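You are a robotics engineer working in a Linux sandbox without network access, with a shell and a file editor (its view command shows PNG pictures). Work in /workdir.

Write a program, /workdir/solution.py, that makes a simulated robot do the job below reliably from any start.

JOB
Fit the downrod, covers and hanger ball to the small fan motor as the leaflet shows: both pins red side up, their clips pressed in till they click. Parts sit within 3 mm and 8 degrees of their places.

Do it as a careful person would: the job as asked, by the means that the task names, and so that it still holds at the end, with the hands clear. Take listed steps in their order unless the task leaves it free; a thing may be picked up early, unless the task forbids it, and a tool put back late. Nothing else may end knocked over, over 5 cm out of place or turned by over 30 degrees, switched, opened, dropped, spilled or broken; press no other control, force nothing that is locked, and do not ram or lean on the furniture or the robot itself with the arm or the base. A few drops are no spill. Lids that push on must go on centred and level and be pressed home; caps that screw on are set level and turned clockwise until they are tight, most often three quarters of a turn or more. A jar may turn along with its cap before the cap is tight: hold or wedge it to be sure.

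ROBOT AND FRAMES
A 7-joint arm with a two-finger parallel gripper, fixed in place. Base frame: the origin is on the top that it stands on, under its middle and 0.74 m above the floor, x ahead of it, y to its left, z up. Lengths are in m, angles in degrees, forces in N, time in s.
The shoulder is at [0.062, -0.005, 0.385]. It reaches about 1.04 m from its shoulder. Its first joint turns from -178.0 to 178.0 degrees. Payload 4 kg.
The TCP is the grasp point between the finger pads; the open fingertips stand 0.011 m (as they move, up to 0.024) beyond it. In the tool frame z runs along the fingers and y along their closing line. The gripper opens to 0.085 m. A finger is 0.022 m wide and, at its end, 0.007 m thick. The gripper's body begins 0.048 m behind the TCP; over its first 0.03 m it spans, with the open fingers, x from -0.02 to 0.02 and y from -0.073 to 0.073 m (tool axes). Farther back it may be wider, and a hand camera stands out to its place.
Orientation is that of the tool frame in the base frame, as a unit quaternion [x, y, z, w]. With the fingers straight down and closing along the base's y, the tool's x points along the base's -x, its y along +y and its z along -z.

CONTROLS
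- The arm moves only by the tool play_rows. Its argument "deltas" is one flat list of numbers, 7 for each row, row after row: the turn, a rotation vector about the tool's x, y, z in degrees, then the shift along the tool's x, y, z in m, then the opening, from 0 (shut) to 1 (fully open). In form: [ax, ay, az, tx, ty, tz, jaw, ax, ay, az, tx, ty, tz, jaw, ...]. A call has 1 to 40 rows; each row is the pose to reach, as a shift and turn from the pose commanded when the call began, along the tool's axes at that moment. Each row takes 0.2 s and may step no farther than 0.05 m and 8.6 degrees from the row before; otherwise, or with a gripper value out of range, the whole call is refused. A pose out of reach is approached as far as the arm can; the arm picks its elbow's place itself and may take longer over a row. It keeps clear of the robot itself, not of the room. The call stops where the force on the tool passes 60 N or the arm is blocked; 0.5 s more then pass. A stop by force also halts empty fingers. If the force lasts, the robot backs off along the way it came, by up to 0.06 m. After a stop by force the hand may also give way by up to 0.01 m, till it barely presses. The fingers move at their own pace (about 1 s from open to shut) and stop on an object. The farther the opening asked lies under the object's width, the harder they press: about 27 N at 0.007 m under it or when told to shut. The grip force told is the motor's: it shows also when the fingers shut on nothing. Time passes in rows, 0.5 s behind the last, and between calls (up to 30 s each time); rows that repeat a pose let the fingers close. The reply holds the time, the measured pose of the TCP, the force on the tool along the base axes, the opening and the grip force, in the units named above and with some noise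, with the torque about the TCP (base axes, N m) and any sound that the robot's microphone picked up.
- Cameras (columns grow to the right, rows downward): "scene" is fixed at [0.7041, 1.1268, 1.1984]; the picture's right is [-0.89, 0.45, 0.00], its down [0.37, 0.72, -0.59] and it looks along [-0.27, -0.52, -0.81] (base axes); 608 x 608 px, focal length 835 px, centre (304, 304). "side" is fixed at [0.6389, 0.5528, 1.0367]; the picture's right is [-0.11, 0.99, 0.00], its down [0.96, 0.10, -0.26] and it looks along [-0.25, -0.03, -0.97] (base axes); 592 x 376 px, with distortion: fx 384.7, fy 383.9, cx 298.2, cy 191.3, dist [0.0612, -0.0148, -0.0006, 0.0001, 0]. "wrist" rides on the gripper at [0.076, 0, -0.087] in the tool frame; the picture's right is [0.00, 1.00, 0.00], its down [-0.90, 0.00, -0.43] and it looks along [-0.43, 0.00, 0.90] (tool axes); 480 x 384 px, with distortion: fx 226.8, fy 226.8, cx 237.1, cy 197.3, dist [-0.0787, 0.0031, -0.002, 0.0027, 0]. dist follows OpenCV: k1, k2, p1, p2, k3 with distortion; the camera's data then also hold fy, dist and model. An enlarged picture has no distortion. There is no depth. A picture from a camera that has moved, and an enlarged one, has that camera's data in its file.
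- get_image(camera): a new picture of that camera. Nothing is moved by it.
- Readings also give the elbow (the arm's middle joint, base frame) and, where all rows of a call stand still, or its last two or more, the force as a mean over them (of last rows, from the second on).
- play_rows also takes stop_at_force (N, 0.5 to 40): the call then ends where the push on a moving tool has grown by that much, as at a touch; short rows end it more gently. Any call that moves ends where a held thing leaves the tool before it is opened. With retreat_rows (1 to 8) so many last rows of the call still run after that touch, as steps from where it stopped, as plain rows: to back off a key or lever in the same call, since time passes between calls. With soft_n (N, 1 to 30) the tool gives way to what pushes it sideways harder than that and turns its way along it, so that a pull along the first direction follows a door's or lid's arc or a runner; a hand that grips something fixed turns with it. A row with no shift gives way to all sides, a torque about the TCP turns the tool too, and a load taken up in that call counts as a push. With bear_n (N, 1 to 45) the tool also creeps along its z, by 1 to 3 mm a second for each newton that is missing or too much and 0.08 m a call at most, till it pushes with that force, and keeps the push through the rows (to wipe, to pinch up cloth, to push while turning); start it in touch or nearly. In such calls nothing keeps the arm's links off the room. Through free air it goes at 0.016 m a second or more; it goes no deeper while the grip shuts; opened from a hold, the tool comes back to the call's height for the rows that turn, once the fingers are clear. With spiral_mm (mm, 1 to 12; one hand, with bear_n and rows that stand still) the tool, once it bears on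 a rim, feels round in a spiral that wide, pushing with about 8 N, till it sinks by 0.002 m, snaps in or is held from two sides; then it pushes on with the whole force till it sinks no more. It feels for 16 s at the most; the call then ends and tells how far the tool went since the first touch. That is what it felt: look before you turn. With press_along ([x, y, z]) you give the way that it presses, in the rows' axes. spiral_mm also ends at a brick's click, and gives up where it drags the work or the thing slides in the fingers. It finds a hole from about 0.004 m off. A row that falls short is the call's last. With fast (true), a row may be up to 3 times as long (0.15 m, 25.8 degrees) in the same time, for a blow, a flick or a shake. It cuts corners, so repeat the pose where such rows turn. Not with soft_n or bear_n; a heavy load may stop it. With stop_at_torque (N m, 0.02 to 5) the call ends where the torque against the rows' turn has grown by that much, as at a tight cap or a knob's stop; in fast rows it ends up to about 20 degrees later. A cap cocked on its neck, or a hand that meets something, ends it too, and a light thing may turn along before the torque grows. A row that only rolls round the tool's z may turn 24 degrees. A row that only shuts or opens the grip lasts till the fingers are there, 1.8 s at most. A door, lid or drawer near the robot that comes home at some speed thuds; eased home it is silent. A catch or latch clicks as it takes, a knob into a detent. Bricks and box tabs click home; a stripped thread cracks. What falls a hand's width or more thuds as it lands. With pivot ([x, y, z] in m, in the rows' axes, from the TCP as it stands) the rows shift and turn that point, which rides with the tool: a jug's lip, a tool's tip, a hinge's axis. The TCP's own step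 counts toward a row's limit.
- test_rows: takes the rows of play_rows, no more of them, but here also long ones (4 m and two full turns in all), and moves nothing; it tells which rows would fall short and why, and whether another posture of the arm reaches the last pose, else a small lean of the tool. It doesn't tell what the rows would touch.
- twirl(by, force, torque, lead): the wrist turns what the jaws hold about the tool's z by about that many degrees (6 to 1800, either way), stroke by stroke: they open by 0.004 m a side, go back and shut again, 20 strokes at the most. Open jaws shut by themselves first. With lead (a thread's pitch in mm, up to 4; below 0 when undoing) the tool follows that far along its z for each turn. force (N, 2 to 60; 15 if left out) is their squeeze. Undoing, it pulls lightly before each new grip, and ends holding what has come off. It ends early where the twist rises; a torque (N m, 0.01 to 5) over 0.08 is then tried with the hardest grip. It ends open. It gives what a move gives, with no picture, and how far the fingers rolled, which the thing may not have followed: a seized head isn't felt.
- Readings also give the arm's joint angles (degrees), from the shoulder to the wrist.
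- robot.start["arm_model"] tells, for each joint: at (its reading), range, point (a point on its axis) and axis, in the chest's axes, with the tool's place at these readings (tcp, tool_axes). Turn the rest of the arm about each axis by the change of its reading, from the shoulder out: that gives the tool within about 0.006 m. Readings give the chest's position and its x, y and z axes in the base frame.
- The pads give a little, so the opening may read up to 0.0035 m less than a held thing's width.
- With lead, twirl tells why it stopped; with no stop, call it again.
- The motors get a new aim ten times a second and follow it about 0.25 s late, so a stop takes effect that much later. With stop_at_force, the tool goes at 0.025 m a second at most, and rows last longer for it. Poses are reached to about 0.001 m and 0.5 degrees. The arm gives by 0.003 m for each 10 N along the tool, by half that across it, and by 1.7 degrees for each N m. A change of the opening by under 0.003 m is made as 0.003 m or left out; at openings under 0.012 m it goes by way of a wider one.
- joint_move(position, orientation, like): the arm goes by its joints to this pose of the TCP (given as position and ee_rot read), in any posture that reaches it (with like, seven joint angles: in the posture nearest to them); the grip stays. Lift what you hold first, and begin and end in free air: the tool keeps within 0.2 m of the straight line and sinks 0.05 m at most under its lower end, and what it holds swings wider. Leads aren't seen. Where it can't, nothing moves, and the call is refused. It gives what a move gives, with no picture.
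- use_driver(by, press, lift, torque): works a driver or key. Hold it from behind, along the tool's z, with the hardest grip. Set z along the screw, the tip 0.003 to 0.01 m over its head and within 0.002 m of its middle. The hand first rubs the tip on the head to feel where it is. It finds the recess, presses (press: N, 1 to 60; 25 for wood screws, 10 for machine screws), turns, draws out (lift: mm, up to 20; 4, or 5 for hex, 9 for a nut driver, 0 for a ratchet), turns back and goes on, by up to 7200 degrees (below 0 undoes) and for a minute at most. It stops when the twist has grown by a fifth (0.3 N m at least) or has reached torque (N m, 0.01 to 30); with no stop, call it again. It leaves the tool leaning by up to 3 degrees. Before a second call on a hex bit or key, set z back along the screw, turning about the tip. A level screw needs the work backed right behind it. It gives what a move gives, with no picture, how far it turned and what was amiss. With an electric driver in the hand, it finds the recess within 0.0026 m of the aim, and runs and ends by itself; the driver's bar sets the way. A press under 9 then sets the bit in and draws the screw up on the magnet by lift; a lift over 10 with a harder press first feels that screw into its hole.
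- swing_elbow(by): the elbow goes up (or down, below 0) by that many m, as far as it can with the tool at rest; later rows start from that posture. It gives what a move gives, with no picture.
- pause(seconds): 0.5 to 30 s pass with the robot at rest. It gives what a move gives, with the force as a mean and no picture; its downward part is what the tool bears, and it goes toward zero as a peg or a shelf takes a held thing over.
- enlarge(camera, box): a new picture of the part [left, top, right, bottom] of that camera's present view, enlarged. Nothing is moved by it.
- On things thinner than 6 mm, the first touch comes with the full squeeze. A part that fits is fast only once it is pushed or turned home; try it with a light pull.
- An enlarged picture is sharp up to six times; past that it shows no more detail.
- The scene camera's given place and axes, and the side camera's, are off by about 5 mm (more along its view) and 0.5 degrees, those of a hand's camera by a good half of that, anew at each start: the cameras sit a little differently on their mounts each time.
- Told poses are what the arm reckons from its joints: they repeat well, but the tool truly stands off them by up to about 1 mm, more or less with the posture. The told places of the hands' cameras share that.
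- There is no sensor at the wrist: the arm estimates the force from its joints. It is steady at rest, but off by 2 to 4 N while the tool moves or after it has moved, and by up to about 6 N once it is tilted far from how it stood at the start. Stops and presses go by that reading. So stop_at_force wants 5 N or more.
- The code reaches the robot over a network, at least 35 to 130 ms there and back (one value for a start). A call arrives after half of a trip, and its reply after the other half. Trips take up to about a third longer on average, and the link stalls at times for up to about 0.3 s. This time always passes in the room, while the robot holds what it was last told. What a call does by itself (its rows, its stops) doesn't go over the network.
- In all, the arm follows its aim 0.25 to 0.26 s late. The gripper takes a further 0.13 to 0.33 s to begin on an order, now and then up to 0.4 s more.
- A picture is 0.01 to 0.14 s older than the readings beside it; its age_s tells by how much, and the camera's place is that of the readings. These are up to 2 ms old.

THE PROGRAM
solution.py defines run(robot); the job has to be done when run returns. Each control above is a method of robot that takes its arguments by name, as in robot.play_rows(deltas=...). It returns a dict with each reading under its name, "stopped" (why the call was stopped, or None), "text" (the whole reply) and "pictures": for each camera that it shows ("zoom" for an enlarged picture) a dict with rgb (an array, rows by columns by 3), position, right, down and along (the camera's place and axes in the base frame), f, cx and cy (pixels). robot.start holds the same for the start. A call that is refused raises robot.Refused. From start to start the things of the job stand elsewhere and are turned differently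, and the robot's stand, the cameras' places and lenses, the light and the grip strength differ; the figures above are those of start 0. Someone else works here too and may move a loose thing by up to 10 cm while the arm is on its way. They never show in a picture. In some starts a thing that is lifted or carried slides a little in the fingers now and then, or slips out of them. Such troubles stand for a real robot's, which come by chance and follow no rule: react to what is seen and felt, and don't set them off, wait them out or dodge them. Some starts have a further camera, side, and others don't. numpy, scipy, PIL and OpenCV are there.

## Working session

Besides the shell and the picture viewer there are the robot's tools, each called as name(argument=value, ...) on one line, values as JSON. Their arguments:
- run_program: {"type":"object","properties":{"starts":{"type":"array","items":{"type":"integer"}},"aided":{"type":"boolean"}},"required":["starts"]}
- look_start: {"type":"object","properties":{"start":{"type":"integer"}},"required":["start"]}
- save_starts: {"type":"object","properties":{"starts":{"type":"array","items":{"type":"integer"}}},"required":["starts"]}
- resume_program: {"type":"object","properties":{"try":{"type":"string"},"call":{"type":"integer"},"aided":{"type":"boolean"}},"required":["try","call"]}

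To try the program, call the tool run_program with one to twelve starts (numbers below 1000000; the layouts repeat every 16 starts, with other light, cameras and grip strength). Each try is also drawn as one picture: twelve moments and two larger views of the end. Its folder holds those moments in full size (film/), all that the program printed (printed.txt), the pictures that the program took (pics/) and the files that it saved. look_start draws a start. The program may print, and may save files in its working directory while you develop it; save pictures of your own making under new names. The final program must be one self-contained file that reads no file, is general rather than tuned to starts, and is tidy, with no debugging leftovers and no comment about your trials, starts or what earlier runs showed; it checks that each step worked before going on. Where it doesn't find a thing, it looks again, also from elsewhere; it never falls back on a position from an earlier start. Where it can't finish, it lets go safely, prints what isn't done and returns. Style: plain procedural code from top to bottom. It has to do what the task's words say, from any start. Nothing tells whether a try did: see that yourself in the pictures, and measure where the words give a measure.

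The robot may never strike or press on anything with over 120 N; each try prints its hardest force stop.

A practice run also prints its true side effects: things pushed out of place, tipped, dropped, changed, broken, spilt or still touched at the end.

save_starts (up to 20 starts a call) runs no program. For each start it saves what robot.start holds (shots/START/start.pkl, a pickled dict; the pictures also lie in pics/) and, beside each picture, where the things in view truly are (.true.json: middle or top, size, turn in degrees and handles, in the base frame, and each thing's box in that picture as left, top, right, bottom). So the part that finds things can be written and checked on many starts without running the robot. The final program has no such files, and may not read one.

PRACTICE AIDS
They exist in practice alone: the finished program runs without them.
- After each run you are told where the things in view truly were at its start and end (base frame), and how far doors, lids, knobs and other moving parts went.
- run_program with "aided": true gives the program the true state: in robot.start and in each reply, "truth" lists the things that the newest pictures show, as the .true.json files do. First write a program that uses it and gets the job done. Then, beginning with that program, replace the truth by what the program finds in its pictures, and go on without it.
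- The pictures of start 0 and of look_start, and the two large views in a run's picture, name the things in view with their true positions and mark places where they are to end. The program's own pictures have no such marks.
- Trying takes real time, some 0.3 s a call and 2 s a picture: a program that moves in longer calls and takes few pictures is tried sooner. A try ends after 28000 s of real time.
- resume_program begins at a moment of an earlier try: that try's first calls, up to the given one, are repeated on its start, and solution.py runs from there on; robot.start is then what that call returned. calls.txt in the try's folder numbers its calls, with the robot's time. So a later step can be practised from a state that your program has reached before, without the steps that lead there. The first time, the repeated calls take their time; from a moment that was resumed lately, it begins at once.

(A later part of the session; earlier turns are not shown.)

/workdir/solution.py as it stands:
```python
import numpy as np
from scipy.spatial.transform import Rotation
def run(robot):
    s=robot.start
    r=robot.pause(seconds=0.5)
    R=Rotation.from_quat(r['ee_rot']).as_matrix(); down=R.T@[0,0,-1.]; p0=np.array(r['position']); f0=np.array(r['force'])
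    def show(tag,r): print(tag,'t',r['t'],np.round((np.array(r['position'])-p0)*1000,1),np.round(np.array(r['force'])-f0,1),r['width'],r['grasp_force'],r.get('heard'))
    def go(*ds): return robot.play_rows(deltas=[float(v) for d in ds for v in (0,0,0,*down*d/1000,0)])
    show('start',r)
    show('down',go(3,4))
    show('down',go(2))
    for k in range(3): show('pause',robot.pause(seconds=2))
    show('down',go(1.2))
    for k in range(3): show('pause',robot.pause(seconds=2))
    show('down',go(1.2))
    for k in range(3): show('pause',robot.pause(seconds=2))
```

```bash
cd /workdir && ls && cat build.sh && wc -l src/*.py
```

```text
__pycache__
build.sh
core.py
dev.py
e1.py
edit.py
lg.py
lib0.py
mont.py
ov.py
pics
runs
shots
solution.py
src
src_015
src_016
src_017
src_019
src_v1
src_v2
start0
sv.py
t
tab.py
v
#!/bin/bash
# build.sh [test.py]: concatenates src into solution.py (with dev tracing and a test's run() if given); always refreshes core.py
cd /workdir; cat src/*.py > core.py
if [ -n "$1" ]; then cat core.py t/trace.py $1 > solution.py; else cp core.py solution.py; fi
python3 -m py_compile solution.py
   104 src/a_head.py
   136 src/b_shapes.py
    88 src/b_shapes2.py
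   282 src/c_vision.py
   395 src/d_arm.py
   232 src/e_plan.py
    93 src/f_kit.py
   234 src/g_find.py
   641 src/h_fit.py
  2205 total
```

```bash
cd /workdir && cat src/h_fit.py
```

```text
# ---------------------------------------------------------------- places on the motor

# In the leaflet's order: what each part goes on, and its seat in that part's frame.
SEATS = {"rod": ("motor", (0, 0, 91)), "lower pin": ("motor", (SLEEVE, 0, LOWER_HOLE)),
         "lower clip": ("lower pin", (-PIN_HOLE, 0, -9.8)), "cover": ("rod", (0, 0, -9)), "ring": ("cover", (0, 0, 62)),
         "canopy": ("cover", (0, 0, 72)), "ball": ("rod", (0, 0, 104)), "upper pin": ("ball", (SLEEVE, 0, BALL_HOLE)),
         "upper clip": ("upper pin", (-PIN_HOLE, 0, -9.8))}
# How far from its seat a part is halted to be lined up, and from where on it has entered its way there.
HALTS = dict(rod=(62, 46, 40, 35), pin=(58, 51, 48.5, 46), clip=(24, 21, 18, 15.3), cover=(185, 168, 163, 112),
             ring=(120, 104, 36, 30), canopy=(110, 94, 24, 19), ball=(72, 60, 55, 51))
ENTRY = dict(rod=32, pin=42, clip=12, cover=160, ring=99, canopy=89, ball=48)
# The point of a part to look at while it is fitted, and how much round it.
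FOCUS = dict(rod=((0, 0, 10), 110), pin=((-30, 0, 0), 90), clip=((0, 3, 12), 55), cover=((0, 0, 45), 150),
             ring=((0, 0, 0), 100), canopy=((0, 0, 20), 150), ball=((0, 0, 15), 100))
# How far a fitted part may have shifted since it was last seen.
PLAY = dict(rod=(0.2, 0.2, 0.2, 0.6, 0.6, 1), pin=(0.8, 0.3, 0.3, 2.5, 0.6, 0.6), clip=(1, 1, 1.5, 3, 3, 4),
            cover=(0.6, 0.6, 0.5, 0.6, 0.6, 1), ring=(0.6, 0.6, 1, 1, 1, 1), canopy=(0.8, 0.8, 1, 1, 1, 1),
            ball=(0.8, 0.8, 0.4, 0.7, 0.7, 1.5))
IN_THE_FINGERS = np.array([1.5, 0.4, 1.5, 1.5, 3, 1.5])


def way_out(name):
    """The direction, in the part's frame, from which it is pushed to its seat."""
    return X if kind(name) == "pin" else Z


def seat_of(name, short=0.0):
    """Where a part is to end, or so far short of that. A clip stands upright in its pin's hole, however the pin has rolled."""
    host, place = SEATS[name]
    T = things[host]["T"]
    if kind(name) == "clip":
        hole, upright = [-PIN_HOLE, 0, 0], seat_of(host)
        T = shift(carry(T, hole) - carry(upright, hole)) @ upright
    return T @ shift(place + short * way_out(name))


def off_seat(name):
    return inverse(seat_of(name)) @ pose_of(name)


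def misfit(name):
    """How far a part is short of its seat, how far beside the way to it, and by how much it is turned."""
    D = off_seat(name)
    short = float(D[:3, 3] @ way_out(name))
    angle = angle_between(D[:3, 2], Z) if things[name]["shape"].get("plain") else apart(D, np.eye(4))[1]
    return short, float(np.linalg.norm(D[:3, 3] - short * way_out(name))), angle


def roll_of(name):
    """How far a pin or a clip is turned about the pin's axis."""
    return heading(off_seat(name)[1:3, 1])


def is_seated(name):
    short, beside, angle = misfit(name)
    return np.hypot(short, beside) < 2.5 and angle < (4 if name in ("rod", "ball") else 6)


def is_entered(name):
    """Whether the part is so far on its way that it can only be moved along it."""
    short, beside, _ = misfit(name)
    return -10 < short < ENTRY[kind(name)] and beside < 12


def is_done(name):
    thing = things[name]
    return not thing["held"] and not thing.get("lost") and ("clicked" in thing if kind(name) == "clip" else is_seated(name))


# ---------------------------------------------------------------- watching the part at hand

def hosts_of(name):
    """The fitted parts to measure along with this one, each allowed its play, and the motor if it is near."""
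    host = SEATS[name][0]
    free = [n for n in (host, "ball" if name == "upper clip" else "rod") if n not in ("motor", name)]
    for n in free:
        doubt(things[n], PLAY[kind(n)])
    return list(dict.fromkeys(free)), ["motor"] if name in ("rod", "lower pin", "lower clip", "cover") else []


def doubt_grip(body, way, spread):
    return doubt(body, spread, inverse(body["T"]) @ shift(way["pinch"]))


def slid_guesses(name):
    """Ways in which the held part may have slid down or swung between the pads, or been squared up by them."""
    thing = things[name]
    pinch, down, starts = thing["way"]["pinch"], unit(-tool_now()[2, :3] * [1, 0, 1]), [thing["T"]]
    if kind(name) == "pin":
        face = max((side * thing["T"][:3, k] for k in (1, 2) for side in (1, -1)), key=lambda normal: normal[1])
        starts = [turned_about(thing["T"], pinch, aligning(face, Y))] + starts * (angle_between(face, Y) > 4)
    poses = [shift(length * down) @ turned_about(T, pinch, turn(Y, angle))
             for T, angle, length in product(starts, range(-36, 37, 9), (0, 5, 10, 15))]
    return [doubt_grip(dict(T=T, shape=thing["shape"], held=True), thing["way"], 2 * IN_THE_FINGERS) for T in poses]


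def finds_it_slid(name):
    """Looks whether the held part sits quite differently from what was thought, and if so takes note of that."""
    thing = things[name]
    views = both_cameras(middle_of(name), frame_size(thing["shape"]) + 30)
    before = best_fit(views, [thing], [thing], bystanders(), (0,))[0]
    quality, _, body = likeliest(views, name, slid_guesses(name))
    if quality < max(SEEN, before + 0.04):
        return False
    thing.update(T=body["T"], anchor=body["T"], quality=0.0)
    return True


def sees_load(name, free=(), fixed=(), wider=0.0):
    """Measures how the held part sits in the fingers, together with the given things. Returns whether it is seen.

    The wrist camera alone tells little of a part's place between the pads: it only corrects what both cameras saw last."""
    thing, (point, size) = things[name], FOCUS[kind(name)]
    for again in (True, False):
        views = both_cameras(carry(pose_of(name), point), size + wider)
        wrist, scene = (share_in_sight(view, name) for view in views)
        if wrist + scene < 0.2:
            return True
        slack = 1.0 if scene > 0.2 else 0.1 if kind(name) == "clip" else 0.4
        thing["T"] = thing["T" if scene > 0.2 else "anchor"]
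        doubt_grip(thing, thing["way"], IN_THE_FINGERS * [slack, 1, slack, 1, slack, 1])
        quality = observe(views, [name, *free], fixed)
        if quality > max(0.7, thing["quality"] - 0.07) or not (again and finds_it_slid(name)):
            break
    thing.update(quality=quality, anchor=thing["T" if scene > 0.2 else "anchor"])
    return quality > SEEN


def look_at_load(name, wider=0.0):
    """Measures the held part against what it is to go on."""
    if not sees_load(name, *hosts_of(name), wider):
        raise Trouble(f"the {name} is not seen in the fingers")


def has_slid(name):
    """Whether the part sits in the fingers too differently from the grip that was planned."""
    way = things[name]["way"]
    distance, angle = apart(*(T @ shift(way["pinch"]) for T in (way["T"], inverse(things[name]["T"]))))
    return distance > 3 or angle > 6


def follow_motor():
    """Measures whether the motor has slid on the board, by the lowest part that shows, and moves all on it along."""
    stack = ["motor"] + [n for n in SEATS if is_entered(n) and not things[n]["held"] and not things[n].get("lost")]
    lead, height = ("ball", 220) if "ball" in stack else ("rod", 215) if "cover" in stack else ("motor", 105)
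    before = doubt_resting(things[lead], [2, 2, 0.02, 0.01, 0.01, 0.7])["T"]
    observe(both_cameras(carry(things["motor"]["T"], height * Z), 90), [lead])
    slid = things[lead]["T"] @ inverse(before)
    for name in stack:
        things[name]["T"] = slid @ (before if name == lead else things[name]["T"])


def sees_in_place(name):
    """Measures a part that rests on the motor against what it rests on. Returns whether it is seen."""
    thing = doubt(things[name], 3 * np.array(PLAY[kind(name)]))
    free, fixed = hosts_of(name)
    thing["quality"] = observe(both_cameras(middle_of(name), frame_size(thing["shape"]) + 25), [name, *free], fixed)
    return thing["quality"] > SEEN


def look_at_resting(name):
    thing = things[name]
    if is_entered(name):
        sees_in_place(name)
    else:
        tilt = 4 if kind(name) == "pin" else 2
        doubt_resting(thing, [1, 1, 0.7, 2, 2, 2] if kind(name) == "clip" else [2, 2, 1, tilt, tilt, 3])
        thing["quality"] = observe(both_cameras(middle_of(name), frame_size(thing["shape"])), [name])
    if thing["quality"] < SEEN:
        thing["lost"] = True
        raise Trouble(f"the {name} is not seen where it was")


def inspect_pin(name):
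    """Looks down on a pin in its hole for how far it is in and where its red face points."""
    thing, seat = things[name], seat_of(name)
    head = carry(thing["T"], 5.5 * X)
    look_from(head, heading(seat[:3, 0]), 0, 200)
    follow_motor()
    guesses = [doubt(dict(T=seat_of(name, short) @ turn(X, roll), shape=thing["shape"], held=False), [3, 0.5, 0.5, 8, 1, 1])
               for roll in range(0, 360, 15) for short in {0, 6 * round(misfit(name)[0] / 6), 6}]
    quality, _, body = likeliest(both_cameras(middle_of(name), 110), name, guesses)
    thing.update(T=body["T"], lost=quality < SEEN)


def look_at_fitted(name):
    """Measures a part that has been let go on the motor, if need be from other sides; if it is not there, it is lost."""
    thing, short = things[name], misfit(name)[0]
    sunk = shift(-short * seat_of(name)[:3, 2]) @ thing["T"]
    guesses = [thing["T"]] if kind(name) in ("pin", "clip") or short < 1 else [sunk, thing["T"]]
    for azimuth in (None, 0, 90, -90):
        if azimuth is not None:
            look_from(middle_of(name), outward(middle_of(name)) + azimuth, -5, 260)
        for thing["T"] in guesses:
            thing["lost"] = not sees_in_place(name)
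            if not thing["lost"]:
                return


# ---------------------------------------------------------------- taking and laying down

def steer(name, pose, **how):
    """Moves the held part from where it is seen to be to the pose."""
    return glide(pose @ inverse(pose_of(name)) @ rig["aim"], **how)


def withdraw(distance=50.0):
    """Takes the open hand away by the clearest of a few straight ways."""
    back, closing = -rig["aim"][:3, 2], rig["aim"][:3, 1]

    def room(way):
        poses = [shift(way * h) @ tool_now() for h in (3, 7, 12, 20, 30, distance)]
        return sum(min(hand_room(T, rig["width"], ["table"]), 4) for T in poses) - 100 * (not in_reach(poses[-1], 3))

    inward = unit((rig["arm"]["points"][0] - rig["aim"][:3, 3]) * [1, 1, 0])
    ways = [Z, back, unit(back + Z), unit(back + 0.5 * inward), unit(Z + 0.5 * inward), unit(back - 0.5 * back[2] * Z)]
    way = max(ways, key=room)
    glide(shift(10 * unit(way - closing * (way @ closing))) @ rig["aim"], shift(way * distance) @ rig["aim"], pace=8)


def let_go(name):
    """Opens the fingers, for a clip no wider than the rod beside it allows, and takes the hand away."""
    thing = things[name]
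    thing.update(T=pose_of(name), held=False)
    for opening in (5.5, 6.5, 8) if kind(name) == "clip" else (thing["way"]["opening"],):
        if rig["width"] < thing["gripped"] + 2:
            set_jaws(opening)
    withdraw()


def as_gripped(name):
    """The pose in which a part is to be taken. A clip that leans in its block is set square, or it would jam there."""
    T = things[name]["T"]
    if kind(name) != "clip" or T[2, 2] < 0.95 or is_entered(name):
        return T
    across = kit()[:3, 0] * np.sign(kit()[:3, 0] @ T[:3, 0])
    return turned_about(T, carry(T, [0, 2.4, 5]), aligning(T[:3, 0], across))


def pick(name, way):
    """Comes down on the part and takes it. Returns False if it turns out not to lie as the grip needs it."""
    thing = things[name]
    if kind(name) == "clip":
        look_from(middle_of(name), heading(-thing["T"][:3, 0]), 25, 190)
        look_at_resting(name)
    set_jaws(way["opening"])
    travel(above(thing["T"] @ way["T"], 45))
    for height in (15, 0):
        look_at_resting(name)
        if np.isinf(cost_of_taking(name, way, as_gripped(name), -0.8)):
            return False
        onto = as_gripped(name) @ way["T"]
        if glide(above(onto, height) @ inverse(tool_now()) @ rig["aim"], pace=3 if height else 1.5, stop_at_force=8):
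            raise Trouble(f"the hand met something on its way to the {name}")
    in_hand = shift((inverse(tool_now()) @ onto)[:3, 3] * [1, 0, 1]) @ inverse(way["T"])
    set_jaws(max(0.0, way["width"] - 8))
    if rig["width"] > way["width"] + 1:
        glide(rig["aim"], dwell=3)
    if not max(0.5, way["width"] - 4) < rig["width"] < way["width"] + 2.5:
        set_jaws(way["opening"])
        raise Trouble(f"the fingers did not close on the {name}")
    thing.update(T=in_hand, anchor=in_hand, held=True, way=way, gripped=rig["width"])
    return True


def lift(name):
    """Lifts the part that was just taken; one that sticks is left where it is."""
    start = rig["aim"]
    if glide(shift(0, 0, 14) @ start, pace=2.5, stop_at_force=9 if kind(name) == "clip" else 20):
        glide(start, pace=2, stop_at_force=9)
        let_go(name)
        raise Trouble(f"the {name} sticks")
    glide(shift(0, 0, 30) @ start, raised(start, 45), pace=5)
    if not sees_load(name):
        raise Trouble(f"the {name} is not seen in the fingers")


def sidesteps(name, step):
    """Small steps to the sides of a part's way in, first across the edges of the cross holes."""
    first = Z if kind(name) == "pin" else X
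    return [step * k * side for k in (1, 2, 3) for side in (first, -first, Y, -Y)]


def lay_down(name, place):
    """Sets the held part down by feel, then looks how it has come to rest."""
    travel(shift(0, 0, 45) @ place @ inverse(things[name]["T"]))
    for height in (28, 14) if kind(name) in ("rod", "clip") else (6,):
        sees_load(name)
        steer(name, shift(0, 0, height) @ place, pace=4, stop_at_force=6)
    for aside in [0 * X] + sidesteps(name, 0.5):
        steer(name, shift(0, 0, -0.5) @ place @ shift(aside), pace=1.2, stop_at_force=6)
        if kind(name) != "clip" or pose_of(name)[2, 3] < place[2, 3] + 4:
            break
        steer(name, shift(0, 0, 13) @ place @ shift(aside), pace=2)
    let_go(name)
    if kind(name) != "clip":
        look_from(middle_of(name), outward(middle_of(name)), -10, 260)
        if not recognise(name, things[name]["T"], fallen=True):
            things[name]["lost"] = True


def put_aside(name):
    """Lays the held part down on an open spot: upright if the grip allows that, else as it hangs."""
    part, way = kind(name), present_grip(name)
    for gap, rest in product((0, 12), (rests(part)[0], grounded(part, pose_of(name)))):
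        for poses in places(name, rest) if clears_floor(part, shift(0, 0, gap) @ rest, way) else []:
            for _, place in cheapest(poses, lambda T: cost_of_taking(name, way, shift(0, 0, gap) @ T, -0.8), 18):
                return lay_down(name, shift(0, 0, gap) @ place)
    raise Impasse(f"there is no place to put the {name} down")


def goals_for(name, first, last=0.0):
    """The ways through which the part may go, from so far short of its seat to so far.

    A symmetric part may go in with a spin; a pin that lies rolled in its hole may be left with some of that roll."""
    options = [(0, 0, 0)]
    if things[name]["shape"].get("plain"):
        options = [(0, spin, 0) for spin in range(0, 360, 15)]
    elif name in ("rod", "ball"):
        options = [(abs(wrapped(spin - heading(off_seat(name)[:3, 0]))), spin, 0) for spin in (0, 180)]
    elif kind(name) == "pin" and is_entered(name):
        options += [(5 * abs(roll), 0, roll) for roll in range(-150, 151, 15) if abs(roll) < abs(roll_of(name)) - 20]
    stops = [last, *[-2] * (kind(name) == "clip"), *np.linspace(last, first, int((first - last) / 45) + 2)[1:]]
    return [dict(cost=cost, spin=spin, roll=roll, short=last,
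                 poses=[seat_of(name, short) @ turn(Z, spin) @ turn(X, roll) for short in stops]) for cost, spin, roll in options]


def aimed(name, way, goal):
    """The grip together with where it is to leave the part. A symmetric part's turn is counted from that goal."""
    thing, spin = things[name], turn(Z, goal["spin"])
    thing["T"] = thing["T"] @ inverse(spin)
    return dict(way, T=spin @ way["T"], short=goal["short"], roll=goal["roll"])


def exchange(name):
    """Names the other end of the rod its top, or gives the name of the first pin or clip to the second."""
    if name == "rod":
        things[name]["T"] = things[name]["T"] @ shift(0, 0, ROD_LENGTH) @ turn(Y, 180)
    else:
        twin = name.replace("lower", "upper")
        things[name], things[twin] = things[twin], things[name]


def choose_plan(name):
    """A grip, then either the goal to push the part to or the place to lay it down for a better grip.

    As a last resort there is neither: the part is just to be taken out of its corner."""
    if is_entered(name):
        return plan_taking(name, goals_for(name, max(misfit(name)[0], 0)), relay=False)
    choice = not things[name]["held"] and name in ("rod", "lower pin", "lower clip")
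    for last, relay in product((0, 14) if kind(name) == "pin" else (0,), (False, True)):
        for _ in range(1 + choice):
            if plan := plan_taking(name, goals_for(name, HALTS[kind(name)][0], last), relay):
                return plan
            if choice:
                exchange(name)
    if not things[name]["held"]:
        for _, way in cheapest(grips(kind(name)), lambda way: cost_of_taking(name, way, things[name]["T"]), 12):
            return way, None, None
    return None


def follow_plan(name, way, goal, place):
    """Takes the part as planned, and lays it down again if that is the plan. Returns whether it is held ready to be fitted."""
    entered = is_entered(name)
    if goal:
        way = aimed(name, way, goal)
    if held():
        things[name].update(way=way, anchor=things[name]["T"])
    elif not pick(name, way):
        return False
    elif not entered:
        lift(name)
    if has_slid(name):
        return False
    if place is not None:
        lay_down(name, place)
    elif goal is None:
        put_aside(name)
    return goal is not None


def fetch(name):
    """Gets the part into a grip in which it can be fitted. Where there is none, it looks at the part anew, once."""
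    looked_anew = False
    for _ in range(12):
        lost = [n for n, thing in things.items() if thing.get("lost")]
        if lost and not held():
            search(lost, [middle_of(n) for n in lost])
        plan = choose_plan(name)
        if plan is None and held():
            free_hand()
        elif plan is None and (looked_anew or is_entered(name)):
            break
        elif plan is None:
            things[name]["lost"] = looked_anew = True
        elif follow_plan(name, *plan):
            return
    raise Impasse(f"there is no way to take the {name}")


# ---------------------------------------------------------------- fitting parts

def push(name, short, force, pace=1.5):
    """Pushes the held part on till it is so far short of its seat. Returns whether it met that force first."""
    way = seat_of(name)[:3, :3] @ way_out(name)
    return glide(shift(way * (short - misfit(name)[0])) @ rig["aim"], pace=pace, stop_at_force=force)


def shows_clip(name, stations):
    """Whether the scene camera sees the clip at the first of these stations, and the hand can go through them all."""
    tools = [seat_of(name) @ shift(station) @ inverse(things[name]["T"]) for station in stations]
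    points = hand_points(rig["width"])
    if not can_stand(tools[0], 4) or any(clearance(carry(T, points)) < 3 for T in steps_through(tools, 8)):
        return False
    view = dict(make_view(rig["cameras"]["scene"], "scene"), tool=tools[0], links=links(postures(tools[0], rig["joints"])[0], 14))
    return share_in_sight(view, name) > 0.45


def stations_of(name):
    """Where the part is halted on its way in, from its seat. A clip is first held where both cameras see it."""
    halts = [short * way_out(name) for short in HALTS[kind(name)]]
    if kind(name) != "clip":
        return halts
    beside = np.array([-30.0, 0, 44])
    ways = [[beside]] + [[beside + farther, beside] for farther in ((0, 0, 40), (-40, 0, 0), (-30, -40, 40), (-40, 0, 60), (-80, -40, 40))]
    return next((way for way in ways if shows_clip(name, way)), ways[0]) + halts


def bring_in(name):
    """Carries the held part to its way in and along that till it is about to enter. Returns False if it slides on the way."""
    stations = stations_of(name)
    travel(seat_of(name) @ shift(stations[0]) @ inverse(things[name]["T"]))
    follow_motor()
    for here, onward in zip(stations, stations[1:]):
        look_at_load(name, wider=2 * np.linalg.norm(np.cross(here, way_out(name))))
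        if has_slid(name) and not is_entered(name):
            return False
        if steer(name, seat_of(name) @ shift(onward), pace=3, stop_at_force=8):
            break
    return True


def roll_by(pin, degrees):
    """Turns the hand about the pin's axis."""
    axis, angles = pose_of(pin), np.linspace(0, degrees, 2 + int(abs(degrees) / 10))[1:]
    glide(*[turned_about(rig["aim"], axis[:3, 3], turn(axis[:3, 0], a)) for a in angles], pace=1, stop_at_force=8)


def roll_upright(name):
    """Rolls the held pin in its hole till it stands as this grip is to leave it."""
    for _ in range(4):
        look_at_load(name)
        roll = roll_of(name) - things[name]["way"]["roll"]
        if abs(roll) < 3.5:
            return
        roll_by(name, -np.clip(0.9 * roll, -90, 90))


def slide_home(name):
    """Pushes the part to its seat; where it catches on an edge, eases it back and tries a little to the side.

    A pin goes in short strokes, since one that has caught pushes the motor along."""
    end, caught, tries = things[name]["way"]["short"], np.inf, 0
    length, beyond, slack, step = (8, 1.2, 1.2, 0.5) if kind(name) == "pin" else (200, 0.6, 3.5, 0.9)
    for _ in range(40):
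        left = misfit(name)[0]
        target = max(end - beyond, caught - length / 2 if left > caught else left - length)
        stopped = push(name, target, min(7 + tries / 2, 10))
        if kind(name) == "pin":
            follow_motor()
        look_at_load(name)
        left = misfit(name)[0]
        if left < end + slack * (2 if stopped else 1):
            return
        if stopped or left > target + (2 if kind(name) == "pin" else 3.5):
            push(name, left + (3 if stopped else 5), 15)
            if left < caught - 2:
                if kind(name) != "pin":
                    look_at_load(name)
                    steer(name, seat_of(name, misfit(name)[0]), pace=1, stop_at_force=12)
                line, tries = rig["aim"][:3, 3], 0
            if tries == len(sidesteps(name, step)):
                break
            axes = seat_of(name)[:3, :3]
            aside = ((line - rig["aim"][:3, 3]) @ axes + sidesteps(name, step)[tries]) * (1 - way_out(name))
            glide(shift(axes @ aside) @ rig["aim"], pace=1)
            caught, tries = left, tries + 1
    raise Trouble(f"the {name} does not slide home")


def find_hole(name):
    """Sinks the clip's straight leg into the pin's hole."""
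    for aside in sidesteps(name, 0.6)[:6]:
        push(name, min(misfit(name)[0], 5), 6, pace=0.8)
        look_at_load(name)
        short, beside, _ = misfit(name)
        if short < 8 and beside < 2.2:
            return
        if short < 11.5 or abs(roll_of(SEATS[name][0])) > 10:
            break
        push(name, HALTS["clip"][-2], 15)
        look_at_load(name)
        steer(name, seat_of(name, HALTS["clip"][-1]) @ shift(aside), pace=3, stop_at_force=8)
    raise Trouble(f"the {name} does not find the pin's hole")


def press_down(name):
    """Presses the clip down in small steps till it is heard to snap, and takes the load off again.

    Under load the arm gives way to the side, which would twist the clip; each step makes up for that."""
    short, pin_out = misfit(name)[0], max(0.0, misfit(SEATS[name][0])[0] - 0.6)
    seat = seat_of(name, short) @ shift(-pin_out, 0, 0)
    down, centring = -seat[:3, 2], shift(seat[:3, 3] - pose_of(name)[:3, 3])
    unloaded, line, bias = centring @ rig["aim"], carry(centring, rig["tool"][:3, 3]), rig["force"]

    def depth():
        return (rig["tool"][:3, 3] - line) @ down

    def step(length):
        off = line - rig["tool"][:3, 3]
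        glide(shift(off + (length - off @ down) * down) @ rig["aim"], pace=0.7)

    for _ in range(24):
        if "snap" in rig["heard"] or np.linalg.norm(rig["force"] - bias) > 32 or depth() > short + 7:
            break
        step(1.2)
    glide(shift(down * (depth() + 0.3)) @ unloaded, pace=1.5)
    step(0)


def click_home(name):
    """Presses the held clip into its pin and, if that has rolled the pin, rolls it back."""
    pin, rig["heard"] = SEATS[name][0], ""
    find_hole(name)
    press_down(name)
    if "snap" not in rig["heard"]:
        raise Trouble(f"the {name} did not click")
    things[name]["clicked"] = True
    for _ in range(3):
        if not sees_in_place(pin) or abs(roll_of(pin)) < 3.5:
            break
        roll_by(pin, -np.clip(0.9 * roll_of(pin), -5, 5))
    things[name]["T"] = inverse(tool_now()) @ seat_of(name)


def fit_held(name):
    """Fits the part that is held, lets go and looks at it. Does nothing more if it slides on its way there."""
    if not is_entered(name):
        if not bring_in(name):
            return
    elif kind(name) == "pin":
        roll_upright(name)
    else:
        look_at_load(name)
        steer(name, seat_of(name, misfit(name)[0] + 0.5), pace=3, stop_at_force=8)
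    if kind(name) == "clip":
        click_home(name)
    else:
        slide_home(name)
    let_go(name)
    look_at_fitted(name)


def back_off(name):
    """Gets the hand away from the work. A part that would stay where it is on its way in is left there."""
    if not held():
        return withdraw()
    short, beside, _ = misfit(name)
    if is_entered(name) and dict(clip="clicked" in things[name], pin=short < 22).get(kind(name), True):
        let_go(name)
    elif beside < 12 and short < HALTS[kind(name)][0]:
        push(name, HALTS[kind(name)][0], 15)


def free_hand():
    """Lets go of what is held, if anything: where it is, or else on the board."""
    if held():
        back_off(held())
    if held():
        put_aside(held())


def recover(name):
    """After trouble, backs off and looks at what may have been upset. A clip is kept in the fingers."""
    back_off(name)
    if held() and kind(name) != "clip":
        put_aside(name)
    elif not held() and is_entered(name):
        look_at_fitted(name)
    if kind(name) == "clip":
        inspect_pin(SEATS[name][0])


def fit_part(name):
    """Fetches the part, fits it and checks it, and for a clip its pin too; tries anew when something goes wrong."""
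    pin, troubled = name.replace("clip", "pin"), False
    for _ in range(12):
        try:
            if troubled:
                recover(name)
            troubled = False
            if pin != name and not is_done(pin):
                free_hand()
                fit_part(pin)
            if is_done(name):
                return
            fetch(name)
            fit_held(name)
        except Impasse:
            raise
        except Trouble as trouble:
            print(f"Trying again: {trouble}.")
            troubled = True
    raise Impasse(f"the {name} could not be fitted")


def survey():
    """Finds the kit, measures the cameras on it and finds the parts."""
    find_kit()
    calibrate()
    over(230, -50)
    calibrate_scene_camera()
    for name in ("lower clip", "upper clip"):
        things[name] = estimate(holder_poses(name)[0], PLAY["clip"], SHAPES["clip"])
    search(["cover", "canopy", "rod", "ball", "ring", "lower pin", "upper pin"])


def run(robot):
    set_up(robot)
    left = list(SEATS)
    try:
        survey()
        while left:
            fit_part(left[0])
            left.pop(0)
    except (Trouble, robot.Refused) as trouble:
        print(f"Stopped: {trouble}. Not fitted: {', '.join(left)}.")
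    with suppress(Trouble, robot.Refused):
        free_hand()
        glide(raised(rig["aim"], 60), stop_at_force=15)
```

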